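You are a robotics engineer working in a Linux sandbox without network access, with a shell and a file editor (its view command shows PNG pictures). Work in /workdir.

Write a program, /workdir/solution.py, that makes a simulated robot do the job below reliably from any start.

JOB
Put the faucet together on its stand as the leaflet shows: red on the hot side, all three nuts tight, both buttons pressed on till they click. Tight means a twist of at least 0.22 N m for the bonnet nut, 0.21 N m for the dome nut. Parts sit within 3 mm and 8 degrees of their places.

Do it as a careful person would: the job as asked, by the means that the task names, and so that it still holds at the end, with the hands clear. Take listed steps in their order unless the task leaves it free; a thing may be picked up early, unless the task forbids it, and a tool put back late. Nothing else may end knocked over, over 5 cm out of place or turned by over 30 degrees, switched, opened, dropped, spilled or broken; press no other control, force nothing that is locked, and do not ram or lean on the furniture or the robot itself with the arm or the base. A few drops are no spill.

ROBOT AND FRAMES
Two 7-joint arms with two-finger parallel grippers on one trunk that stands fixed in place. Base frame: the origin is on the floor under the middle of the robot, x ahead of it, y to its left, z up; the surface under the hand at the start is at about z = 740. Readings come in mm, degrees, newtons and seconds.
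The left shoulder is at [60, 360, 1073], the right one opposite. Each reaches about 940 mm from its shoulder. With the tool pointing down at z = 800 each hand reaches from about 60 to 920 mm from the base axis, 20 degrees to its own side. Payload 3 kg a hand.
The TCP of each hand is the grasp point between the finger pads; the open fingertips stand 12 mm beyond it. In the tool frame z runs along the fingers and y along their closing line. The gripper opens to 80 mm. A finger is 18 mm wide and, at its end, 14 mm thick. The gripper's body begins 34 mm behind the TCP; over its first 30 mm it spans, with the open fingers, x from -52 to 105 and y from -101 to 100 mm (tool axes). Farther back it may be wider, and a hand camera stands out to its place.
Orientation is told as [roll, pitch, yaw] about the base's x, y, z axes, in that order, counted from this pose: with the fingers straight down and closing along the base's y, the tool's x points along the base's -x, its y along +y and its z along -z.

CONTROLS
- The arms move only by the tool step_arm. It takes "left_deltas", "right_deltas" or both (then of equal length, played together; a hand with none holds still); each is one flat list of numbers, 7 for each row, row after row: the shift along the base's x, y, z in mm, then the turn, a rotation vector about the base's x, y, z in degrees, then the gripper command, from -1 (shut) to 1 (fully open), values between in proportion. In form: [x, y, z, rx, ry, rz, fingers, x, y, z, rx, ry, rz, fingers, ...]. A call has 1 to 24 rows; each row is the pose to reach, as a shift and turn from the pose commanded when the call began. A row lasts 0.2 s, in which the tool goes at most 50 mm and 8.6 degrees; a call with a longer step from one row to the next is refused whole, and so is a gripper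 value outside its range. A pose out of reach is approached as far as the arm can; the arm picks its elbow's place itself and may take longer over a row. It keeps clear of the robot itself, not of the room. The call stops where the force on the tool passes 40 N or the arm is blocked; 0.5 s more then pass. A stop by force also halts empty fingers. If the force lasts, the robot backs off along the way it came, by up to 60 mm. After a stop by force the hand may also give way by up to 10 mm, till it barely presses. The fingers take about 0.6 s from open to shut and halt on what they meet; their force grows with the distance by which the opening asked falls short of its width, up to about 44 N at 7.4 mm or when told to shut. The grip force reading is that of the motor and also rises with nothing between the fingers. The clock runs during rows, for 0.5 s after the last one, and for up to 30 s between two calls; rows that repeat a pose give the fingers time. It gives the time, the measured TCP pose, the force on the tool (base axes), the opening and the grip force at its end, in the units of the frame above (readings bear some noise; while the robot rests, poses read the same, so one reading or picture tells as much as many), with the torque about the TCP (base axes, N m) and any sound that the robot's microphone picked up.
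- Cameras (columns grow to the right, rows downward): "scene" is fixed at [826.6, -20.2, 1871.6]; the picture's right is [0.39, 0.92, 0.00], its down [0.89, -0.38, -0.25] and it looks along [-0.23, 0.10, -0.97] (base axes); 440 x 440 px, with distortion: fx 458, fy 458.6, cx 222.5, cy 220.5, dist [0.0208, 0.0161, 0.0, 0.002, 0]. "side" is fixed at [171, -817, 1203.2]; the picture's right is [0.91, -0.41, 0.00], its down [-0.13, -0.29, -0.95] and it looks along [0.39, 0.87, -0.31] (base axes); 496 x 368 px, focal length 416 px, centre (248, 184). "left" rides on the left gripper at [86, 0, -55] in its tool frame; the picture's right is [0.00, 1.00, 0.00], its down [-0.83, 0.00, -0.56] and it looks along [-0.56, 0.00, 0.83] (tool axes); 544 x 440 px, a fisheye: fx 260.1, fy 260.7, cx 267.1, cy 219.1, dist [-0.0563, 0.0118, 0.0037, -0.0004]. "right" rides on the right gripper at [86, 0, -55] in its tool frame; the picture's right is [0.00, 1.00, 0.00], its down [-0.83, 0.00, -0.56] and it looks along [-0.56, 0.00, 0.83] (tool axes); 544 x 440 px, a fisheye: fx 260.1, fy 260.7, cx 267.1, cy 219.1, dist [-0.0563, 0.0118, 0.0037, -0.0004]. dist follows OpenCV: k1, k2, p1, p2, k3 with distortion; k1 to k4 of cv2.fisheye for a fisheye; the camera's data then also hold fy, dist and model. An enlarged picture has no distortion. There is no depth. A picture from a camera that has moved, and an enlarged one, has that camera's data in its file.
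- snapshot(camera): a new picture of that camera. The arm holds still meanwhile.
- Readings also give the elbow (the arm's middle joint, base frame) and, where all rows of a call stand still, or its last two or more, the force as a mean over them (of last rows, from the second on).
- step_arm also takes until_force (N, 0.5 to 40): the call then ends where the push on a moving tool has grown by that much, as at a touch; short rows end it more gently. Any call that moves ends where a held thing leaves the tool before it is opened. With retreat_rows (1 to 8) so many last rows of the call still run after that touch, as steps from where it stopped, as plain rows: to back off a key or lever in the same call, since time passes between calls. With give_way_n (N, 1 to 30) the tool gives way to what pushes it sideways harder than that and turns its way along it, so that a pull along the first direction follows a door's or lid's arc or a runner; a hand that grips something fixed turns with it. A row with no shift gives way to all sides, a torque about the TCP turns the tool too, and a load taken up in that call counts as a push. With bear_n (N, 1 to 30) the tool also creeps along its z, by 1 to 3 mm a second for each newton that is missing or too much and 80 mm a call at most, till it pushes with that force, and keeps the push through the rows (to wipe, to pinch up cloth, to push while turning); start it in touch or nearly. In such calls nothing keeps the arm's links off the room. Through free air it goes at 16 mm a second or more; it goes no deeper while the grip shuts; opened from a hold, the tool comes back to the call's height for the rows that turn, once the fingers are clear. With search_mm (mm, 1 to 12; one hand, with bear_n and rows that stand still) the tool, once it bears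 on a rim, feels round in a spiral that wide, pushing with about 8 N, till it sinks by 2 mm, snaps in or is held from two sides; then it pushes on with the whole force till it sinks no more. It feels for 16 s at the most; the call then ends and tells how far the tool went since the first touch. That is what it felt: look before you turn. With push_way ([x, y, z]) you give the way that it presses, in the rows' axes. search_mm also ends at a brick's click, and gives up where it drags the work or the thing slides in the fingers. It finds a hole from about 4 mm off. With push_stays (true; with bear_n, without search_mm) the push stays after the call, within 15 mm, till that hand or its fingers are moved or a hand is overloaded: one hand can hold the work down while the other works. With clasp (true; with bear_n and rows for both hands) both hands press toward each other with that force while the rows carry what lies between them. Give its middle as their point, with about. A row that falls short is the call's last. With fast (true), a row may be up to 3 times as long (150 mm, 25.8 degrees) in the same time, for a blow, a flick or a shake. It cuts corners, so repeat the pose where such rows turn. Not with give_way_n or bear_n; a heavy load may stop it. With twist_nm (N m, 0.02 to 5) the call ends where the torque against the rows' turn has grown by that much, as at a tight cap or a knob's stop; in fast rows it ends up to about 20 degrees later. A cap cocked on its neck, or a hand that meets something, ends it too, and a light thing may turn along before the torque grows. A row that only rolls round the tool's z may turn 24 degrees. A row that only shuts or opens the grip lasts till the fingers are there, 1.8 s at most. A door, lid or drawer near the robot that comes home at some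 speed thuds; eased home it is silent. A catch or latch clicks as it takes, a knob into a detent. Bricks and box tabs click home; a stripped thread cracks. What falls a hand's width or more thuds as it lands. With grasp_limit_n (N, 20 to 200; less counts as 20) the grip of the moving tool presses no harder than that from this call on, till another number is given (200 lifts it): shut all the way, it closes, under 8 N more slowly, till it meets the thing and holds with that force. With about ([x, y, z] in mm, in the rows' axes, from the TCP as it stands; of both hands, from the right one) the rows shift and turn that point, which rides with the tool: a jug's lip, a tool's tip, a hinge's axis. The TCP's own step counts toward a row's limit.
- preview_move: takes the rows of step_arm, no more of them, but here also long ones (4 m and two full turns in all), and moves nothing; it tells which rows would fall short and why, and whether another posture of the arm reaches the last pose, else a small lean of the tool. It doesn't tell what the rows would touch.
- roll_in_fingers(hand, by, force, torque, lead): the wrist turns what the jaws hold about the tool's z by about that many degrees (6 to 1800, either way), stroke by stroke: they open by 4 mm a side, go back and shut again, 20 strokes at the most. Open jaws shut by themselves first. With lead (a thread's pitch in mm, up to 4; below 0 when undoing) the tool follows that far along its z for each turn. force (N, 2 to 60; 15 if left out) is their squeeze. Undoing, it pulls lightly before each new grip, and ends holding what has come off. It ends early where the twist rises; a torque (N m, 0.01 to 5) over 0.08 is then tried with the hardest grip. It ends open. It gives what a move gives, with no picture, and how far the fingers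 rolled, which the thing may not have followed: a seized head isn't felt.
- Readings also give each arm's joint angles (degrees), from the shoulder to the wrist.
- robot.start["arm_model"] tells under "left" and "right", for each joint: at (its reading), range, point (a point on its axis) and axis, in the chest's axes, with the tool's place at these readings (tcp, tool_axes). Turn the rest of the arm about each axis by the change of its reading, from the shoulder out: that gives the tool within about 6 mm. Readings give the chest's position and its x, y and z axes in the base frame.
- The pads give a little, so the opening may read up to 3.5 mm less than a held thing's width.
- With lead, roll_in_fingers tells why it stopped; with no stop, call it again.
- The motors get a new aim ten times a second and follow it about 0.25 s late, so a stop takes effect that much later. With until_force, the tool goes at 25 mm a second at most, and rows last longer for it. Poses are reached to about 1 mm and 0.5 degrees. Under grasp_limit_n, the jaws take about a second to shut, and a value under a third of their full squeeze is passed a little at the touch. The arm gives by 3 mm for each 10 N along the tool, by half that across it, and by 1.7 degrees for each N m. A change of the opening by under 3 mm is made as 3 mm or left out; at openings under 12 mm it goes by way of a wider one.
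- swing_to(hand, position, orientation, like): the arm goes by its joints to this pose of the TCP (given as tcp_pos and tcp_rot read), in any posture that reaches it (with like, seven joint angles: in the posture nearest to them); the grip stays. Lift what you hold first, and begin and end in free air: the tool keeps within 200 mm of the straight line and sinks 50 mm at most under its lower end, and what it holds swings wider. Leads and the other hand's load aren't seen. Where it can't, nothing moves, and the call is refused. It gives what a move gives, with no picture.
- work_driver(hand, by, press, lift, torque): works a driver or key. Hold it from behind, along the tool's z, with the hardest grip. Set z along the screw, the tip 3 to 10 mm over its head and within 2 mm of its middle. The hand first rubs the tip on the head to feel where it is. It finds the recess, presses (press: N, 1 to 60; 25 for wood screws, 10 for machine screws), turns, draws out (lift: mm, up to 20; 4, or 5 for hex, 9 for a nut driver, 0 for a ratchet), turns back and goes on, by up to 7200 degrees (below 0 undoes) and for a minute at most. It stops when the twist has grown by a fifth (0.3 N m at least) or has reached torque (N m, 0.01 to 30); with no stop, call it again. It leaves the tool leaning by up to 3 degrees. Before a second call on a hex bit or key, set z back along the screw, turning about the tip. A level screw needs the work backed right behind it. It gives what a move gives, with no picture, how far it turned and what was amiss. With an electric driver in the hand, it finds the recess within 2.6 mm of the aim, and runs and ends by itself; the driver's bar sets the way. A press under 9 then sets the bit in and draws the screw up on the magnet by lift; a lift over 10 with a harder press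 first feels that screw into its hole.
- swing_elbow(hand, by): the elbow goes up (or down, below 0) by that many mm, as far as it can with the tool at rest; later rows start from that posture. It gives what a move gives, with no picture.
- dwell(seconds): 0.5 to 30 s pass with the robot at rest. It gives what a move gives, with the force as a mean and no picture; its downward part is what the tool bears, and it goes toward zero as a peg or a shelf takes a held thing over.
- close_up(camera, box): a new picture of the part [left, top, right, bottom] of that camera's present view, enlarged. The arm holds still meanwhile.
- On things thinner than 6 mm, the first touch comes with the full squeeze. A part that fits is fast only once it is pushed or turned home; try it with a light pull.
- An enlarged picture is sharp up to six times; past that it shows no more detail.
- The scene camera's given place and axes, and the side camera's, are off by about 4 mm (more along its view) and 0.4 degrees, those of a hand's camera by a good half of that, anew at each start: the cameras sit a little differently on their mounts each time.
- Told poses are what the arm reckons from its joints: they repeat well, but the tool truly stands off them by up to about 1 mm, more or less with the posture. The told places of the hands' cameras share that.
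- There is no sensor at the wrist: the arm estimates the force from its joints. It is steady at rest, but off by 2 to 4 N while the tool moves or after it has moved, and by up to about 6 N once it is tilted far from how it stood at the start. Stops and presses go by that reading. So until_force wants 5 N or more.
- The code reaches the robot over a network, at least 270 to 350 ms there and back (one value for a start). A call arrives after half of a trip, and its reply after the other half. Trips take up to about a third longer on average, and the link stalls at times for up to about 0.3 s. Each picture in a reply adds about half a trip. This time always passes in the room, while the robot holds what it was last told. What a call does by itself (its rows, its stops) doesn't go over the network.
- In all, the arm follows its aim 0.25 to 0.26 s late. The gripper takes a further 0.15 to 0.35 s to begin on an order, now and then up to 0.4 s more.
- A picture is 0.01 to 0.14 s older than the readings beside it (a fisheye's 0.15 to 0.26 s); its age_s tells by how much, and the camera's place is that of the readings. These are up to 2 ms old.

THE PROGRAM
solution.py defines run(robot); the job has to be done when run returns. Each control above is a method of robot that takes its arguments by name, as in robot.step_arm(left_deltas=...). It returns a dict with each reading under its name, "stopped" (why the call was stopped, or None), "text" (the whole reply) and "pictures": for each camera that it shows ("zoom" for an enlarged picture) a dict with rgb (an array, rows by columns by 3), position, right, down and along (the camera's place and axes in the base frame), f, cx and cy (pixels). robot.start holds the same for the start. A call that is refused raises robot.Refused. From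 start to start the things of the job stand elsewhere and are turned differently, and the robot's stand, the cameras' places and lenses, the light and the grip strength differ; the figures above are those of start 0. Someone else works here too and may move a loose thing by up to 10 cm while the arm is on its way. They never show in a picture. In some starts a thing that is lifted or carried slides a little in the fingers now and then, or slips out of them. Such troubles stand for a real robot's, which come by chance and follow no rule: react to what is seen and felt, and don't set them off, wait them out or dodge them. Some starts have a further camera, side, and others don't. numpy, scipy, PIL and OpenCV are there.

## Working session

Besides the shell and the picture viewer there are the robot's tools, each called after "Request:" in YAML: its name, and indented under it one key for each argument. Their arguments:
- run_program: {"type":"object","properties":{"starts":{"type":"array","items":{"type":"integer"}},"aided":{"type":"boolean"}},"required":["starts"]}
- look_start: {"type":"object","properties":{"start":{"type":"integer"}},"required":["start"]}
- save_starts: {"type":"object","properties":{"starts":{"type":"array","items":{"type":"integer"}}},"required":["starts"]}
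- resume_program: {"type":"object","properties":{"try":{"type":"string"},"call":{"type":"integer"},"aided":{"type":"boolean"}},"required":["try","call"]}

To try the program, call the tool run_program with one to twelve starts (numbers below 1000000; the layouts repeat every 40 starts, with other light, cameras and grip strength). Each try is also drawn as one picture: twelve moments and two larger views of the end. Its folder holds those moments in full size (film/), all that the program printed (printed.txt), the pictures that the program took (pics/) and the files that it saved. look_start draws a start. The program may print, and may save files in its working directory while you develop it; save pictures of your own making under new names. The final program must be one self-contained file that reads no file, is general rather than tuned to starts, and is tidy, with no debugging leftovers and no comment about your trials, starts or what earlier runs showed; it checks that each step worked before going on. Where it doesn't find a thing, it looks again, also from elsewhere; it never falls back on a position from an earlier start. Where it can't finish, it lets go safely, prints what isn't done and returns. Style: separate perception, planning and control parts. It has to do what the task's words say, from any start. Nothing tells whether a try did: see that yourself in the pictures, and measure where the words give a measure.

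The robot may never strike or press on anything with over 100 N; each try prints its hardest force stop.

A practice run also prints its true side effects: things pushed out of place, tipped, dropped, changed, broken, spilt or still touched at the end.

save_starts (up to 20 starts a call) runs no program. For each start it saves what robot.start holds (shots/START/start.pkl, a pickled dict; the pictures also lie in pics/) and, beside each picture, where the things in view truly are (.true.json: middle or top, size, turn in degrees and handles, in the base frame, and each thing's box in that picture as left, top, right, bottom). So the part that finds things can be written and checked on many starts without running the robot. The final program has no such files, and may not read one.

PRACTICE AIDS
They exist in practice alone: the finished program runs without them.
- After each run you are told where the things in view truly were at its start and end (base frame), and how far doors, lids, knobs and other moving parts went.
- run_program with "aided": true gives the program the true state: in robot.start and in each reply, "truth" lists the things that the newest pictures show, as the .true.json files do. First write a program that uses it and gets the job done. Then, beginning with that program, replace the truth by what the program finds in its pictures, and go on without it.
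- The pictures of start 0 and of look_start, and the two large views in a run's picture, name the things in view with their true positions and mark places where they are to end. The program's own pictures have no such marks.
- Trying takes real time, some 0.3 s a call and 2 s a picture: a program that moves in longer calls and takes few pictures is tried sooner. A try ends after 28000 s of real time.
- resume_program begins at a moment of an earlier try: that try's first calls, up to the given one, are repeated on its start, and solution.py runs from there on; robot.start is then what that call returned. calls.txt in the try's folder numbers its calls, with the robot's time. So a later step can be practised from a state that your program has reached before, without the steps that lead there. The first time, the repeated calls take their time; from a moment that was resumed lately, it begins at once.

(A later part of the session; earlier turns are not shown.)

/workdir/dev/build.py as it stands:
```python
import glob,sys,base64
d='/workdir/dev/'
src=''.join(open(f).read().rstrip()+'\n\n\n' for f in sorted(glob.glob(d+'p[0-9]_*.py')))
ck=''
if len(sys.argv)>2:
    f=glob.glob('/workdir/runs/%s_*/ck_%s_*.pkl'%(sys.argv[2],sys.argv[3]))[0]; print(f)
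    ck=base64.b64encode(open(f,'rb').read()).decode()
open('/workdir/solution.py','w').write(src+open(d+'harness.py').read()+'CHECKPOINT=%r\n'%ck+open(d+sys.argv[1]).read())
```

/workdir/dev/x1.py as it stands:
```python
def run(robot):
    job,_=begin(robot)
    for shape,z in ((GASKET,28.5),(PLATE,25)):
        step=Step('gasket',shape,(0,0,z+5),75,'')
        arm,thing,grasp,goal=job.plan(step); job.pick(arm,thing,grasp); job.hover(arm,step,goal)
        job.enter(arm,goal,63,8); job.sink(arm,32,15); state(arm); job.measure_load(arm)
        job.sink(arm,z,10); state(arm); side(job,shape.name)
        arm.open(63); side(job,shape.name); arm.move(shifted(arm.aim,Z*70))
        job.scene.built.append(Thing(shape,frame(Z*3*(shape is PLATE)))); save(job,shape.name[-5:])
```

```bash
cd /workdir/dev; ls -la; wc -l p*.py harness.py build.py x1.py
```

```text
total 228
drwxr-xr-x 2 agent agent  4096 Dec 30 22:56 .
drwxr-xr-x 7 agent agent  4096 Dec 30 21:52 ..
-rw-r--r-- 1 agent agent  1850 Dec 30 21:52 base0.py
-rw-r--r-- 1 agent agent  3980 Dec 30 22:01 base1.py
-rw-r--r-- 1 agent agent   420 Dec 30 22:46 build.py
-rw-r--r-- 1 agent agent  5513 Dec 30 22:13 cal.pkl
-rw-r--r-- 1 agent agent  1204 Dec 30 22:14 data.py
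-rw-r--r-- 1 agent agent  1538 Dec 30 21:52 e1.py
-rw-r--r-- 1 agent agent  1358 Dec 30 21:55 e2.py
-rw-r--r-- 1 agent agent  2182 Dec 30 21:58 e3.py
-rw-r--r-- 1 agent agent  1530 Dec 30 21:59 e4.py
-rw-r--r-- 1 agent agent  1353 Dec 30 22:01 e5.py
-rw-r--r-- 1 agent agent  2431 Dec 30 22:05 e6.py
-rw-r--r-- 1 agent agent  1908 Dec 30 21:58 fit0.py
-rw-r--r-- 1 agent agent  3605 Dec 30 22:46 harness.py
-rw-r--r-- 1 agent agent   150 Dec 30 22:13 lib.py
-rw-r--r-- 1 agent agent  1370 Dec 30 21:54 meas.py
-rw-r--r-- 1 agent agent   534 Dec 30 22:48 off.py
-rw-r--r-- 1 agent agent  6123 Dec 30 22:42 p1_geometry.py
-rw-r--r-- 1 agent agent  9448 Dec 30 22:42 p2_shapes.py
-rw-r--r-- 1 agent agent 20301 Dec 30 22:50 p3_perception.py
-rw-r--r-- 1 agent agent 10207 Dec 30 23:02 p4_planning.py
-rw-r--r-- 1 agent agent  5482 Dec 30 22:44 p5_control.py
-rw-r--r-- 1 agent agent  8972 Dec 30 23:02 p6_job.py
-rw-r--r-- 1 agent agent   336 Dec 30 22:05 stands.txt
-rw-r--r-- 1 agent agent  1943 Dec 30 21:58 t1.py
-rw-r--r-- 1 agent agent  1376 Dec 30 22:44 t10.py
-rw-r--r-- 1 agent agent   493 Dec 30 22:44 t11.py
-rw-r--r-- 1 agent agent   619 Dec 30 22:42 t12.py
-rw-r--r-- 1 agent agent   477 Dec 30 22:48 t13.py
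-rw-r--r-- 1 agent agent   839 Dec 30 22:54 t14.py
-rw-r--r-- 1 agent agent  1500 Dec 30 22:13 t2.py
-rw-r--r-- 1 agent agent   894 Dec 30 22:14 t3.py
-rw-r--r-- 1 agent agent  1024 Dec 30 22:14 t4.py
-rw-r--r-- 1 agent agent   432 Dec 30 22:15 t5.py
-rw-r--r-- 1 agent agent  1577 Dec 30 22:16 t6.py
-rw-r--r-- 1 agent agent   671 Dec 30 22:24 t7.py
-rw-r--r-- 1 agent agent  1036 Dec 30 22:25 t8.py
-rw-r--r-- 1 agent agent  2121 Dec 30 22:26 t9.py
-rw-r--r-- 1 agent agent  1549 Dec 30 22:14 viz.py
-rw-r--r-- 1 agent agent   559 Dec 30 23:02 x1.py
-rw-r--r-- 1 agent agent   563 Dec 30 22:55 x2.py
-rw-r--r-- 1 agent agent  1221 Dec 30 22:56 x3.py
  168 p1_geometry.py
  191 p2_shapes.py
  418 p3_perception.py
  201 p4_planning.py
  134 p5_control.py
  183 p6_job.py
   53 harness.py
    8 build.py
    9 x1.py
 1365 total
```

```bash
cd /workdir/dev; cat p1_geometry.py p2_shapes.py
```

```text
"""Put a two-handle faucet together on its stand, in the leaflet's order.

Parts of the program: geometry, shapes (the parts' drawings), perception (finding
shapes in the hand cameras' pictures), planning (grasps that are free and in reach),
control (the arms' motions) and the job's steps.  Units: mm, degrees, N and N m.
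"""
from dataclasses import dataclass, field
from functools import cached_property

import cv2
import numpy as np
from scipy.spatial.transform import Rotation

# ======================================================================== geometry

X, Y, Z = np.eye(3)
TOOL_DOWN = np.diag([-1.0, 1.0, -1.0])


def unit(v):
    v = np.asarray(v, float)
    return v / np.maximum(np.linalg.norm(v, axis=-1, keepdims=True), 1e-9)


def turn(rotvec):
    """The rotation matrix of a rotation vector in degrees."""
    return Rotation.from_rotvec(rotvec, degrees=True).as_matrix()


def rotvec_of(rotation):
    return Rotation.from_matrix(rotation).as_rotvec(degrees=True)


def turn_between(a, b):
    """The least rotation that takes direction a to direction b."""
    axis = np.cross(a, b)
    return turn(unit(axis) * np.degrees(np.arctan2(np.linalg.norm(axis), np.dot(a, b))))


def frame(position=(0, 0, 0), rotation=None):
    pose = np.eye(4)
    pose[:3, 3] = position
    if rotation is not None:
        pose[:3, :3] = rotation
    return pose


def inverse(pose):
    return frame(-pose[:3, 3] @ pose[:3, :3], pose[:3, :3].T)


def carry(pose, points):
    """Points of a frame, told in that frame's parent."""
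    return np.asarray(points, float) @ pose[:3, :3].T + pose[:3, 3]


def shifted(pose, shift):
    return frame(pose[:3, 3] + shift, pose[:3, :3])


def at_height(pose, z):
    return shifted(pose, Z * (z - pose[2, 3]))


def heading(direction):
    return np.degrees(np.arctan2(direction[1], direction[0]))


def tilt_of(pose):
    return np.degrees(np.arccos(np.clip(pose[2, 2], -1, 1)))


def apart(a, b):
    """The level distance between two poses."""
    return np.linalg.norm(a[:2, 3] - b[:2, 3])


def wrap(angle, period=360.0):
    return (angle + period / 2) % period - period / 2


def ramp(value, low, high):
    return np.clip((value - low) / (high - low), 0, 1)


class Cylinder:
    def __init__(self, start, end, radius):
        self.start, self.end, self.radius = np.array(start, float), np.array(end, float), radius
        self.length = np.linalg.norm(self.end - self.start)
        self.axis = unit(self.end - self.start)
        bulge = radius * np.sqrt(np.maximum(1 - self.axis ** 2, 0))
        self.bounds = np.minimum(self.start, self.end) - bulge, np.maximum(self.start, self.end) + bulge

    def distance(self, points):
        offset = points - (self.start + self.end) / 2
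        along = offset @ self.axis
        out = np.sqrt(np.maximum(np.sum(offset ** 2, -1) - along ** 2, 0)) - self.radius
        past = np.abs(along) - self.length / 2
        return np.hypot(np.maximum(out, 0), np.maximum(past, 0)) + np.minimum(np.maximum(out, past), 0)

    def skin(self, spacing):
        rings = [(self.radius, z) for z in np.linspace(0, self.length, int(self.length / spacing) + 2)]
        rings += [(r, z) for r in np.arange(1, self.radius, spacing) for z in (0, self.length)]
        points = np.vstack([circle(r, z, count=max(6, int(6.3 * r / spacing)))[0] for r, z in rings])
        return carry(frame(self.start, turn_between(Z, self.axis)), points)

    def outline(self, eye):
        """The two straight edges that an eye sees at the cylinder's sides."""
        toward = eye - self.start - self.axis * ((eye - self.start) @ self.axis)
        near = min(self.radius / max(np.linalg.norm(toward), 1e-6), 1.0)
        across = np.cross(self.axis, unit(toward)) * np.sqrt(1 - near ** 2)
        sides = [self.radius * (unit(toward) * near + way * across) for way in (1, -1)]
        return [line(self.start + side, self.end + side, 2.5) for side in sides]


class Box:
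    def __init__(self, low, high):
        self.bounds = self.low, self.high = np.array(low, float), np.array(high, float)

    def distance(self, points):
        past = np.maximum(self.low - points, points - self.high)
        return np.linalg.norm(np.maximum(past, 0), axis=-1) + np.minimum(past.max(-1), 0)

    def skin(self, spacing):
        ticks = [np.linspace(a, b, int((b - a) / spacing) + 2) for a, b in zip(self.low, self.high)]
        points = np.stack(np.meshgrid(*ticks), -1).reshape(-1, 3)
        return points[self.distance(points) > -1e-6]


def line(start, end, spacing=4.0):
    """An edge, as points and their tangents."""
    start, end = np.array(start, float), np.array(end, float)
    count = max(2, int(np.linalg.norm(end - start) / spacing))
    steps = (np.arange(count)[:, None] + 0.5) / count
    return start + steps * (end - start), np.tile(unit(end - start), (count, 1))


def loop(points):
    return points, unit(np.roll(points, -1, 0) - np.roll(points, 1, 0))


def circle(radius, z, x=0.0, y=0.0, count=36, lobes=0, depth=0.0):
    angle = (np.arange(count) + 0.5) * 2 * np.pi / count
    radius = radius - depth * (1 + np.cos(lobes * angle)) / 2
    return loop(np.stack([x + radius * np.cos(angle), y + radius * np.sin(angle), z + 0 * angle], 1))


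def rectangle(x0, x1, y0, y1, z, spacing=4.0, corner=0.0):
    return [line((x0 + corner, y, z), (x1 - corner, y, z), spacing) for y in (y0, y1)] + \
           [line((x, y0 + corner, z), (x, y1 - corner, z), spacing) for x in (x0, x1)]


def patch(x0, x1, y0, y1, z, spacing=3.0):
    """Points that fill a level rectangle."""
    xs, ys = np.meshgrid(np.arange(x0 + 1, x1, spacing), np.arange(y0 + 1, y1, spacing))
    return np.stack([xs.ravel(), ys.ravel(), np.full(xs.size, float(z))], 1)


def band(inner, outer, z, x=0.0, y=0.0):
    """Points that fill a level ring."""
    return np.vstack([circle(r, z, x, y, max(8, int(3 * r)))[0] for r in np.arange(inner, outer + 0.1, 1.5)])


def border(x0, x1, y0, y1, z):
    """Points just outside a level rectangle."""
    return np.vstack([edge[0] for gap in (4, 7) for edge in rectangle(x0 - gap, x1 + gap, y0 - gap, y1 + gap, z)])


# ========================================================================== shapes

TABLE_Z = 740.0
DECK_HEIGHT = 50.0
VALVE_Y, VALVE_TOP, POST_TOP, ROD_X = 51.0, 30.0, 75.0, 22.0


@dataclass(eq=False)
class Shape:
    """A rigid thing in its own frame: z is up and 0 at its foot."""
    name: str
    solids: list
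    edges: list = field(default_factory=list)      # sharp edges, as points and tangents
    barrels: list = field(default_factory=list)    # cylinders whose sides show as edges
    paint: list = field(default_factory=list)      # (colour, weight, points); below 0: not that colour
    period: float = 0.0                            # it looks the same after this turn; 0 if round
    rests: tuple = (frame(),)                      # its poses when it lies at the table's origin
    spacing: float = 4.0                           # of the points that stand for its surface
    leans: bool = False                            # it is long enough to lie half on something else

    @cached_property
    def skin(self):
        return np.vstack([solid.skin(self.spacing) for solid in self.solids])

    @cached_property
    def middle(self):
        """The middle of its main colour, else of its body."""
        points = self.paint[0][2] if self.paint else self.skin
        return (points.min(0) + points.max(0)) / 2

    @cached_property
    def height(self):
        return self.skin[:, 2].max()

    @cached_property
    def radius(self):
        return np.linalg.norm(self.skin[:, :2], axis=1).max()

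    def distance(self, points):
        return np.min([solid.distance(points) for solid in self.solids], axis=0)

    def outline(self, eye):
        curves = self.edges + [edge for barrel in self.barrels for edge in barrel.outline(eye)]
        return np.vstack([curve[0] for curve in curves]), np.vstack([curve[1] for curve in curves])


def upright(radius, low, high, x=0.0, y=0.0):
    return Cylinder((x, y, low), (x, y, high), radius)


def disc_paint(colour, inner, outer, z):
    return [(colour, 1.0, band(inner + 1.5, outer - 1.5, z)), (colour, -1.0, band(outer + 4, outer + 7, z))]


def make_stand():
    """Its origin is where the post meets the deck; the hot side is +y and the spout points to -x."""
    valves = [upright(13.8, 0, VALVE_TOP, y=y) for y in (VALVE_Y, -VALVE_Y)]
    hot, cold = (-40.5, -29.7, 34.2, 67.9, 0), (-40.5, -29.7, -67.9, -34.2, 0)
    deck = (-42.2, 46, -100, 100, 0)
    blank = patch(*deck, spacing=5)
    return Shape(
        'stand',
        [Box((-42.2, -100, -10), (46, 100, 0)), Box((-35, -90, -46), (39, 90, -10)),
         Box((-52, -115, -50), (52, 115, -45)), upright(7.9, 0, 63), upright(5, 63, POST_TOP), *valves],
        rectangle(*deck) + rectangle(*hot, 2) + rectangle(*cold, 2),
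        [upright(7.8, 14, 58)] + [upright(13.75, 13, 27, y=y) for y in (VALVE_Y, -VALVE_Y)],
        [('white', 0.6, blank[(np.abs(blank[:, 0] - 2) > 22) | (np.abs(blank[:, 1]) > 75)]),
         ('white', -0.6, border(*deck)), ('red', 0.25, patch(*hot)), ('blue', 0.25, patch(*cold)),
         ('brass', 0.2, np.vstack([band(1, 9, 0, y=y) for y in (VALVE_Y, 0, -VALVE_Y)]))],
        360, (frame(Z * DECK_HEIGHT),))


def make_strip(name, colour, thickness, ribs=()):
    """The gasket and the deck plate: the origin is the middle hole, and the small hole lies at +x."""
    holes = [(14.7, 0, VALVE_Y), (14.7, 0, -VALVE_Y), (8.7, 0, 0), (4.0, ROD_X, 0)]
    outer = (-24, 31, -83, 83, thickness)
    face = patch(-22, 30, -78, 79, thickness)
    for radius, x, y in holes:
        face = face[np.hypot(face[:, 0] - x, face[:, 1] - y) > radius + 1.5]
    return Shape(
        name, [Box((-24, -83, 0), (31, 83, thickness)), *ribs],
        rectangle(*outer, corner=16) + [circle(r, thickness, x, y, 32 if r > 5 else 20) for r, x, y in holes],
        [], [(colour, 1.0, face), (colour, -0.5, border(*outer)),
             (colour, -0.5, np.vstack([band(1, 10, thickness, y=y) for y in (VALVE_Y, -VALVE_Y)]))],
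        360, leans=True)


def make_cartridge(colour):
    return Shape(
        colour + ' cartridge', [upright(9.9, 0, 20), upright(4, 20, 59)],
        [circle(9.8, 19.3), circle(3.9, 58.2, count=16)],
        [upright(9.9, 9, 19), upright(4, 24, 57)], disc_paint(colour, 2.5, 10, 16))


def make_button(colour):
    return Shape(colour + ' button', [upright(11, 0, 11)], [circle(10.9, 9.6), circle(10.9, 0.4)],
                 [upright(11, 1, 9)], disc_paint(colour, -0.5, 11, 9))


def make_spout():
    """Its origin is under the hub; the outlet is at -x and the lift rod's guide at +x."""
    bends = [(-13, 0, 29.3), (-60, 0, 50.5), (-95, 0, 55.7), (-105, 0, 38)]
    tubes = [Cylinder(a, b, 9.8) for a, b in zip(bends, bends[1:])]
    solids = [upright(15, 0, 49), upright(7.5, 0, 19, ROD_X), *tubes]
    plane = patch(-130, 45, -15, 85, 0, 2.0)[:, [0, 2, 1]]
    gap = np.min([solid.distance(plane) for solid in solids], axis=0)
    rests = tuple(frame(Z * 15, turn(Y * -3.3) @ turn(X * way)) for way in (90, -90))
    return Shape(
        'spout', solids, [circle(15, 0), circle(15, 49), circle(8.1, 49, count=24),
                          circle(7.5, 0, ROD_X, count=16), circle(7.5, 19, ROD_X, count=16)],
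        solids, [('pale', 1.0, plane[gap < -3]), ('pale', -1.0, plane[(gap > 3) & (gap < 9)])], 360, rests, leans=True)


STAND = make_stand()
GASKET = make_strip('gasket', 'black', 3)
PLATE = make_strip('deck plate', 'pale', 9, [Box((18, y - 1.5, 9), (30, y + 1.5, 14)) for y in (-10, 10)])
SEAT = Shape('valve seat', [upright(9.9, 0, 10)], [circle(9.8, 9.7), circle(9.8, 0.3), circle(4.9, 10, count=20)],
             [upright(9.9, 1, 9)], disc_paint('black', 3, 10, 6))
CARTRIDGES = {colour: make_cartridge(colour) for colour in ('red', 'blue')}
BONNET = Shape('bonnet nut', [upright(17, 0, 16)],
               [circle(18, 15.7, count=72, lobes=12, depth=1.2), circle(5.3, 15.7, count=24)],
               [], disc_paint('brass', 6, 17, 16), 30)
SPOUT = make_spout()
DOME = Shape('dome nut', [upright(14, 0, 14.8), upright(11, 14.8, 18)],
             [circle(11, 18), circle(14, 14.8), circle(13.8, 0)], [], disc_paint('pale', -0.5, 13, 16))
SLEEVE = Shape('trim sleeve', [upright(22.4, 0, 30)], [circle(22.2, 29.8, count=60), circle(5.3, 30, count=24)],
               [], disc_paint('pale', 6, 22, 30))
HANDLE = Shape('handle', [upright(20.5, 0, 24)],
               [circle(21, 23.8, count=64, lobes=8, depth=1.2), circle(4.5, 24, count=24)],
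               [], disc_paint('pale', 5, 20, 24), 45)
BUTTONS = {colour: make_button(colour) for colour in ('red', 'blue')}
ROD = Shape('lift rod', [upright(2.6, 0, 100.7), upright(7.3, 100.7, 113.5), upright(5.5, 113.5, 116)],
            [circle(7.3, 100.7), circle(7.3, 113.5), circle(5.5, 116)], [upright(2.6, 2, 98), upright(7.3, 102, 113)])
ROD_SOCKET = np.array([55.0, 0.0, 12.0])
HOLDER = Shape('rod holder', [Box((-75, -30, 0), (75, 30, 10)), upright(12, 10, 38, ROD_SOCKET[0]),
                              upright(7, 10, 33, -20.5)],
               [*rectangle(-75, 75, -30, 30, 10), circle(12, 38, ROD_SOCKET[0]), circle(7, 33, -20.5)], [],
               [('dark', 1.0, patch(-74, 75, -29, 30, 10)), ('dark', -1.0, border(-75, 75, -30, 30, 10))], 360)
RACK = Shape('rack', [Box((-75, -50, 0), (75, 50, 6))] + [Box((-75, y - 5, 6), (75, y + 5, 18)) for y in (-30, 30)],
             rectangle(-75, 75, -50, 50, 6) + [edge for y in (-30, 30) for edge in rectangle(-75, 75, y - 5, y + 5, 18)],
             [], [('brass', 1.0, patch(-74, 75, -49, 50, 8)), ('brass', -1.0, border(-75, 75, -50, 50, 8))], 180)
LEAFLET = Shape('leaflet', [Box((0, -210, 0), (4, 210, 300))],
                [line((0, -210, 0), (0, 210, 0), 8)] + [line((0, y, 0), (0, y, 90)) for y in (-210, 210)], [],
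                [('white', 1.0, patch(2, 14, -205, 205, 0)[:, [2, 1, 0]]),
                 ('white', -0.7, patch(-28, -6, -205, 205, 0)[:, [2, 1, 0]]),
                 ('white', -0.3, np.vstack([patch(2, 14, y, y + 24, 0) for y in (-240, 216)])[:, [2, 1, 0]])],
                360, (frame(Z * 2, turn(Y * 35)),), spacing=12)

LOOSE_PARTS = {GASKET: 1, PLATE: 1, SEAT: 2, CARTRIDGES['red']: 1, CARTRIDGES['blue']: 1, BONNET: 2, SPOUT: 1,
               DOME: 1, SLEEVE: 2, HANDLE: 2, BUTTONS['red']: 1, BUTTONS['blue']: 1}


@dataclass(eq=False)
class Thing:
    shape: Shape
    pose: np.ndarray
    score: float = 0.0

    @property
    def position(self):
        return self.pose[:3, 3]

    @property
    def skin(self):
        return carry(self.pose, self.shape.skin)

    @property
    def middle(self):
        return carry(self.pose, self.shape.middle)

    def distance(self, points):
        return self.shape.distance(carry(inverse(self.pose), points))


FINGERTIP = 12.0
PALM = [Box((-20, -101, -62), (20, 101, -35)), Box((-29, -102, -112), (29, 102, -62)),
        Box((-53, -15, -86), (-28, 15, -45)), Box((73, -16, -88), (111, 16, -49)), Box((28, -8, -102), (76, 8, -70)),
        upright(55, -260, -112)]


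def gripper(opening):
    """The hand's shape in the tool frame."""
    fingers = []
    for way in (1, -1):
        for width, inner, outer, back, front in ((9, 0, 14.5, -9, FINGERTIP), (10.5, 6, 21, -18, -9),
                                                 (11, 10, 27, -36, -18)):
            near, far = sorted(way * (opening / 2 + y) for y in (inner, outer))
            fingers.append(Box((-width, near, back), (width, far, front)))
    return Shape('gripper', fingers + PALM)
```

```bash
cd /workdir/dev; cat p3_perception.py
```

```text
# ====================================================================== perception

EDGE_CONTRAST = 1.6     # grey levels a pixel: weaker slopes are grain


class Camera:
    """What has been learned about a hand's camera."""

    def __init__(self):
        self.mount = frame()                        # its true place in the frame that it is told to have
        self.table_colour = np.full(3, 128.0)


def pose_of_picture(picture):
    return frame(picture['position'], np.stack([picture[key] for key in ('right', 'down', 'along')], 1))


class View:
    """An enlarged picture (so without distortion), with the hand that took it."""

    def __init__(self, picture, camera, hand=None):
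        self.rgb = picture['rgb'].astype(np.float32)
        self.told = pose_of_picture(picture)
        self.focal, self.centre = picture['f'], np.array([picture['cx'], picture['cy']])
        self.camera, self.hand = camera, hand
        self.size = np.array(self.rgb.shape[1::-1])

    @property
    def pose(self):
        return self.told @ self.camera.mount

    @property
    def eye(self):
        return self.pose[:3, 3]

    @cached_property
    def smooth(self):
        return cv2.GaussianBlur(self.rgb, (0, 0), 0.9)

    @cached_property
    def slopes(self):
        soft = cv2.GaussianBlur(self.rgb, (0, 0), 1.5)
        return [cv2.Sobel(soft, -1, dx, 1 - dx, scale=1 / 8) for dx in (1, 0)]

    @cached_property
    def colours(self):
        """How much each pixel is of each colour, judged against the green table."""
        r, g, b = np.log((cv2.GaussianBlur(self.rgb, (0, 0), 1.2) + 8) / (self.camera.table_colour + 8)).T
        warm, cool, light = (r - g).T, (b - g).T, np.maximum(np.maximum(r, g), b).T
        red = ramp(warm + 0.8 * np.minimum(cool, 0), 0.3, 0.55)
        blue = ramp(cool - warm, 0.25, 0.5)
        brass = ramp(-cool, 0.17, 0.33) * (1 - red)
        black = ramp(-light, 0.7, 1.0) * (1 - brass) * (1 - red) * (1 - blue)
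        plain = np.clip(1 - red - blue - brass - black, 0, 1)
        grey = ramp(warm + 0.3 * cool, 0.0, 0.13) * plain
        maps = dict(red=red, blue=blue, brass=brass, black=black,
                    pale=np.maximum(grey, ramp(light, 0.15, 0.5) * plain),
                    white=grey * ramp(light, -0.1, 0.15), dark=grey * ramp(-light, 0.05, 0.25) + black,
                    green=plain - grey)
        return {name: np.ascontiguousarray(value, np.float32) for name, value in maps.items()}

    def project(self, points):
        """The pixels of points of the base frame, and the size of a pixel there."""
        local = carry(inverse(self.pose), points)
        depth = np.maximum(local[..., 2:], 1e-3)
        return self.centre + self.focal * local[..., :2] / depth, depth[..., 0] / self.focal

    def margin(self, pixels):
        return np.minimum(pixels, self.size - 1 - pixels).min(-1)

    def shows(self, point, margin=10):
        return self.margin(self.project(point)[0]) > margin

    def hidden(self, points, screens, owner=None):
        """Which of the points lie behind one of the screens, the thing that they belong to, or the hand."""
        steps = np.geomspace(0.8, 130, 36)[None, :, None]
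        rays = points[:, None] + steps * unit(self.eye - points)[:, None]
        blocked = np.zeros(len(points), bool)
        for thing in screens:
            blocked |= (thing.distance(rays) < 0.05 * steps[..., 0] - 0.5).any(1)
        if owner is not None:
            blocked |= (owner.distance(rays) < -0.25).any(1)
        if self.hand is not None:
            local = carry(inverse(self.hand.pose), rays)
            blocked |= np.min([solid.distance(local) for solid in self.hand.shape.solids[:7]], axis=(0, 2)) < 0.5
        return blocked


def sample(image, pixels):
    pixels = np.clip(pixels, -1e4, 1e4).astype(np.float32)
    return cv2.remap(image, pixels[..., 0], pixels[..., 1], cv2.INTER_LINEAR, borderMode=cv2.BORDER_REPLICATE)


class Trace:
    """The visible edges of a thing, as they should lie in one view."""

    def __init__(self, view, thing, screens=()):
        self.view = view
        points, tangents = thing.shape.outline(carry(inverse(thing.pose), view.eye))
        seen = view.margin(view.project(carry(thing.pose, points))[0]) > 4
        seen[seen] = ~view.hidden(carry(thing.pose, points[seen]), screens, thing)
        self.own, self.tangents = points[seen], tangents[seen]
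        self.place(thing.pose)

    def place(self, pose):
        self.points = carry(pose, self.own)
        self.pixels, self.scale = self.view.project(self.points)
        self.along = unit(self.view.project(self.points + 0.1 * self.tangents @ pose[:3, :3].T)[0] - self.pixels)
        self.normals = np.stack([-self.along[:, 1], self.along[:, 0]], 1)
        # How far each edge moves across itself in the picture (in mm at its depth) as its point moves.
        camera = self.view.pose[:3, :3]
        slant = np.sum(self.normals * (self.pixels - self.view.centre), 1) / self.view.focal
        self.pull = np.column_stack([self.normals, -slant]) @ camera.T

    def measure(self, reach):
        """How far (mm) across each edge the picture's own edge lies, and whether there is one."""
        span = max(2.0, reach / np.median(self.scale))
        steps = np.arange(-np.ceil(span) - 1.5, np.ceil(span) + 1.6, 0.5)
        across = self.pixels[:, None] + self.normals[:, None] * steps[None, :, None]
        profile = sum(sample(self.view.smooth, across + k * self.along[:, None]) for k in (-2, -1, 0, 1, 2)) / 5
        slope = np.linalg.norm(profile[:, 2:] - profile[:, :-2], axis=2) / np.sqrt(3)
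        before, middle, after = slope[:, :-2], slope[:, 1:-1], slope[:, 2:]
        steps = steps[2:-2]
        peaks = np.sqrt(middle) * (middle >= np.maximum(before, after)) * np.exp(-0.5 * (steps / span) ** 2)
        pick = np.arange(len(peaks)), peaks.argmax(1)
        bend = np.minimum(before[pick] - 2 * middle[pick] + after[pick], -1e-6)
        offset = steps[pick[1]] + 0.25 * (before[pick] - after[pick]) / bend
        return offset * self.scale, (peaks[pick] > 0) & (middle[pick] > EDGE_CONTRAST)

    def agreement(self):
        """For each point, how well an edge of the picture lies on it: 0 to 1."""
        offset, found = self.measure(0.8)
        return found * np.exp(-0.5 * (offset / np.maximum(0.35, 0.6 * self.scale)) ** 2)

    def support(self, shifts):
        """The summed strength of the picture's edges under the trace, for each shift of the thing."""
        pixels = self.view.project(self.points + shifts[:, None])[0]
        slope = sum(sample(image, pixels) * self.normals[:, k, None] for k, image in enumerate(self.view.slopes))
        return np.tanh(np.linalg.norm(slope, axis=2) / 8).sum(1)


def traces_of(thing, views, screens=()):
    return [trace for trace in (Trace(view, thing, screens) for view in views) if len(trace.own) >= 8]


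def nudged(pose, change, axes):
    """A pose shifted and turned about its origin by six numbers, told in the given axes."""
    return frame(pose[:3, 3] + axes @ change[:3], turn(axes @ change[3:]) @ pose[:3, :3])


def levers(pull, arms, axes):
    return np.hstack([pull @ axes, np.radians(np.cross(arms, pull)) @ axes])


def fit(thing, views, slack, screens=(), reach=2.5, axes=np.eye(3), camera=None):
    """The thing moved till its edges lie on the pictures' edges; its score tells how well they do.

    slack is how far it may plausibly be off: three shifts and three turns in the given axes.
    Given a camera (the one that took the views), its mount is fitted along with the thing.
    """
    slack = np.maximum(np.concatenate([slack, [2.5, 2.5, 2.5, 0.3, 0.3, 0.3] if camera else []]), 1e-3)
    change, result = np.zeros(len(slack)), Thing(thing.shape, thing.pose)
    traces = traces_of(result, views, screens)
    for round_, now in enumerate(np.geomspace(reach, 0.5, 8)):
        if round_ == 4:
            traces = traces_of(result, views, screens)
        if not traces:
            return result
        rows, misses, weights, tolerances = [], [], [], []
        for trace in traces:
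            offset, found = trace.measure(now)
            row = levers(trace.pull, trace.points - result.position, axes)
            if camera:
                row = np.hstack([row, -levers(trace.pull, trace.points - trace.view.eye, trace.view.pose[:3, :3])])
            rows.append(row)
            misses.append(offset)
            weights.append(found * min(1.0, 30 / len(offset)) / (0.06 + 0.3 * trace.scale) ** 2)
            tolerances.append(np.maximum(now / 3, 0.4 * trace.scale))
        rows, misses, weights, tolerances = map(np.concatenate, (rows, misses, weights, tolerances))
        step = np.zeros(len(slack))
        for _ in range(6):
            trust = weights / (1 + ((misses - rows @ step) / tolerances) ** 2)
            step = np.linalg.solve(rows.T @ (rows * trust[:, None]) + np.diag(slack ** -2.0),
                                   rows.T @ (trust * misses) - change / slack ** 2)
        change += step
        result.pose = nudged(thing.pose, change[:6], axes)
        if camera:
            camera.mount = nudged(frame(), change[6:], np.eye(3))
        for trace in traces:
            trace.place(result.pose)
    agreement = np.concatenate([trace.agreement() for trace in traces])
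    result.score = agreement.sum() / max(len(agreement), 30)
    return result


def slide_onto_edges(thing, views, shifts, screens=()):
    """The thing at that one of the shifts where the most edges lie under its own."""
    traces = traces_of(thing, views, screens)
    if not traces:
        return Thing(thing.shape, thing.pose)
    support = sum(trace.support(shifts) for trace in traces) / max(30, sum(len(trace.own) for trace in traces))
    return Thing(thing.shape, shifted(thing.pose, shifts[support.argmax()]), support.max())


def grid(first, second, span, spacing):
    """Shifts that fill a square along two directions."""
    ticks = np.arange(-span, span + 1e-6, spacing)
    return (ticks[:, None, None] * first + ticks[None, :, None] * second).reshape(-1, 3)


def paint_score(thing, views, screens=()):
    """How well the colours in the views suit the thing: about 1 at best."""
    total = 0.0
    for colour, weight, points in thing.shape.paint:
        points = carry(thing.pose, points[::len(points) // 80 + 1])
        values = []
        for view in views:
            pixels = view.project(points)[0]
            seen = (view.margin(pixels) > 1) & ~view.hidden(points, screens)
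            values.append(sample(view.colours[colour], pixels[None])[0][seen])
        values = np.concatenate(values)
        total += weight * (values.mean() if len(values) else 0.0)
    return total


class Mosaic:
    """The views' colours, laid out on level planes as if seen from straight above."""

    low, high, spacing = np.array([240.0, -760.0]), np.array([1060.0, 760.0]), 2.5

    def __init__(self, views):
        self.views = views
        ticks = [np.arange(a, b, self.spacing) for a, b in zip(self.low, self.high)]
        self.cells = np.stack(np.meshgrid(*ticks, [0.0], indexing='ij'), -1)[:, :, 0]
        self.planes = {}

    def layer(self, colour, z):
        z = 8 * round(z / 8)
        if z not in self.planes:
            cells, looks = self.cells + Z * z, []
            for view in self.views:
                pixels = view.project(cells)[0].astype(np.float32)
                weight = ramp(view.margin(pixels), 0, 15) * unit(view.eye - cells)[..., 2] ** 10
                looks.append((view, pixels, weight.astype(np.float32)))
            self.planes[z] = looks
        looks = self.planes[z]
        return sum(sample(view.colours[colour], pixels) * weight for view, pixels, weight in looks) / \
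            np.maximum(sum(weight for _, _, weight in looks), 1e-6)

    @cached_property
    def table(self):
        """The cells that lie over the table."""
        green = cv2.morphologyEx((self.layer('green', TABLE_Z) > 0.4).astype(np.uint8), cv2.MORPH_OPEN, np.ones((9, 9)))
        if not green.any():
            return green == 0
        return cv2.fillConvexPoly(green, cv2.convexHull(cv2.findNonZero(green)), 1) > 0

    def candidates(self, shape, count, known=(), floor=TABLE_Z):
        """The poses on a level floor, clear of known things, at which the colours suit the shape best."""
        best = np.full(self.cells.shape[:2], -np.inf)
        chosen, poses = np.zeros(best.shape, int), []
        height = carry(shape.rests[0], shape.middle)[2]
        layers = {colour: self.layer(colour, floor + height) for colour in {entry[0] for entry in shape.paint}}
        for rest in shape.rests:
            for yaw in np.arange(0, shape.period, 5) if shape.period > 90 else [0]:
                pose = frame(rotation=turn(Z * yaw)) @ shifted(rest, -carry(rest, shape.middle) * (X + Y))
                score = sum(cv2.filter2D(layer, -1, self.kernel(shape, pose, colour), borderType=cv2.BORDER_CONSTANT)
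                            for colour, layer in layers.items())
                chosen[score > best] = len(poses)
                best = np.maximum(best, score)
                poses.append(pose)
        best[~self.table] = -np.inf
        for thing in known:
            skin = thing.skin[thing.skin[:, 2] > floor + 1]
            cells = np.rint((skin[:, :2] - self.low) / self.spacing).astype(int)
            cells = cells[np.all((cells >= 0) & (cells < best.shape), 1)]
            taken = np.zeros(best.shape, np.uint8)
            taken[tuple(cells.T)] = 1
            best[cv2.morphologyEx(taken, cv2.MORPH_CLOSE, np.ones((3, 3), np.uint8)) > 0] -= 0.5
        found = []
        for _ in range(count):
            cell = np.unravel_index(best.argmax(), best.shape)
            if best[cell] < 0.15:
                break
            found.append(Thing(shape, shifted(poses[chosen[cell]], self.cells[cell] + Z * floor), best[cell]))
            best[np.linalg.norm(self.cells - self.cells[cell], axis=2) < min(shape.radius + 4, 30)] = -np.inf
        return found

    def kernel(self, shape, pose, colour):
        entries = [(weight, np.rint(carry(pose, points)[:, :2] / self.spacing).astype(int))
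                   for name, weight, points in shape.paint if name == colour]
        half = np.max([np.abs(cells).max(0) for _, cells in entries], axis=0)
        kernel = np.zeros(2 * half + 1, np.float32)
        for weight, cells in entries:
            np.add.at(kernel, tuple((cells + half).T), weight / len(cells))
        return kernel


def facing(views, thing, count=3):
    """Those of the views that show a thing best."""
    shown = [view for view in views if view.shows(thing.middle)]
    return sorted(shown, key=lambda view: np.linalg.norm(view.eye - thing.middle))[:count]


def about_middle(thing, rotation):
    middle = thing.middle
    return Thing(thing.shape, frame(middle) @ frame(rotation=rotation) @ frame(-middle) @ thing.pose)


def rested(thing):
    """A long thing raised or lowered till it touches the table."""
    return Thing(thing.shape, shifted(thing.pose, Z * (TABLE_Z - thing.skin[:, 2].min())))


def variants(guess):
    """The turns and leans that the colours alone can't tell from a guess."""
    shape = guess.shape
    if shape.period <= 90:
        return [about_middle(guess, turn(Z * shape.period * k / 3)) for k in range(3 if shape.period else 1)]
    yaws = (0, -3, 3) if shape is SPOUT or shape.period < 360 else (0, -3, 3, 180, 177, 183)
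    things = [about_middle(guess, turn(Z * yaw)) for yaw in yaws]
    if shape is PLATE:
        leans = [X * a for a in (-8, 8)] + [Y * a for a in (-20, -10, 10, 20)]
        things += [rested(about_middle(thing, turn(thing.pose[:3, :3] @ lean))) for thing in things for lean in leans]
    if shape is SPOUT:
        things += [rested(about_middle(thing, turn(np.cross(thing.pose[:3, 0], Z) * a)))
                   for thing in things for a in (-9, 9)]
    return things


def refit(thing, views, screens=(), reach=2.5):
    """A lying thing fitted to the views; its score is the product of its edges' and its colours'."""
    shape = thing.shape
    lean = 5 if shape.leans else 0
    thing = fit(thing, views, [4, 4, 0.6 * lean, lean, lean, 6 if shape.period else 0], screens, reach)
    if shape.paint:
        thing.score *= ramp(paint_score(thing, views, screens), 0.0, 0.45)
    return thing


def settle(guesses, views, screens=(), spread=6):
    """The best fit that lies near one of the guesses."""
    slid = [slide_onto_edges(guess, views, grid(X, Y, spread, 1.2), screens) for guess in guesses]
    slid.sort(key=lambda thing: -thing.score)
    return max((refit(thing, views, screens) for thing in slid[:4]), key=lambda thing: thing.score)


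def overlap(a, b):
    return max(np.mean(b.distance(a.skin) < -1), np.mean(a.distance(b.skin) < -1)) > 0.15


def recognise(wanted, mosaic, known, least=0.3, floor=TABLE_Z):
    """The wanted shapes (with their numbers) as far as the mosaic's views show them clear of known things."""
    fits = []
    for shape, number in wanted.items():
        for guess in mosaic.candidates(shape, number + 3, known, floor):
            views = facing(mosaic.views, guess)
            if views:
                fits.append(settle(variants(guess), views, known))
    found = []
    for thing in sorted(fits, key=lambda thing: -thing.score):
        if thing.score > least and sum(other.shape is thing.shape for other in found) < wanted[thing.shape] \
                and not any(overlap(thing, other) for other in [*known, *found]):
            found.append(thing)
    return found


class Scene:
    """What is known to be on the table."""

    def __init__(self):
        self.stand = {}         # its pose as each hand sees it
        self.furniture = []     # the leaflet, the rack and the rod's holder
        self.loose = []         # the parts that lie about
        self.built = []         # the parts on the stand, in its frame

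    def assembly(self, side):
        stand = self.stand[side]
        return [Thing(STAND, stand)] + [Thing(part.shape, stand @ part.pose) for part in self.built]

    def things(self, side, without=None):
        return [thing for thing in self.assembly(side) + self.furniture + self.loose if thing is not without]

    def around(self, side, thing, span=150):
        """The other things that may hide one."""
        return [other for other in self.things(side, thing) if other.distance(thing.middle) < span]

    def missing(self, held=()):
        """The parts whose places aren't known, with their numbers."""
        known = [thing.shape for thing in [*self.loose, *self.built, *held]]
        return {shape: number - known.count(shape) for shape, number in LOOSE_PARTS.items()
                if number > known.count(shape)}

    def take_stock(self, side, mosaic):
        """Find the furniture and the parts that are still unknown."""
        if GASKET in self.missing():
            self.loose += recognise({GASKET: 1}, mosaic, self.things(side), floor=TABLE_Z + RACK.height)
        have = [thing.shape for thing in self.furniture]
        self.furniture += recognise({shape: 1 for shape in (LEAFLET, RACK, HOLDER) if shape not in have},
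                                    mosaic, self.things(side))
        if ROD not in [thing.shape for thing in self.loose + self.built]:
            self.loose += [Thing(ROD, holder.pose @ frame(ROD_SOCKET)) for holder in self.furniture
                           if holder.shape is HOLDER]
        self.loose += recognise(self.missing(), mosaic, self.things(side))

    def review(self, side, view):
        """Forget the parts that a view shows to be gone, and look in it for the missing ones."""
        count = len(self.loose)
        for thing in [thing for thing in self.loose if thing.shape is not ROD]:
            others = self.around(side, thing)
            spots = carry(thing.pose, thing.shape.paint[0][2][::7])
            if view.shows(spots, 15).all() and view.hidden(spots, others).mean() < 0.2:
                if refit(thing, [view], others).score < 0.2 and settle([thing], [view], others).score < 0.25:
                    self.loose.remove(thing)
        if len(self.loose) < count:
            self.loose += recognise(self.missing(), Mosaic([view]), self.things(side), 0.45)
```

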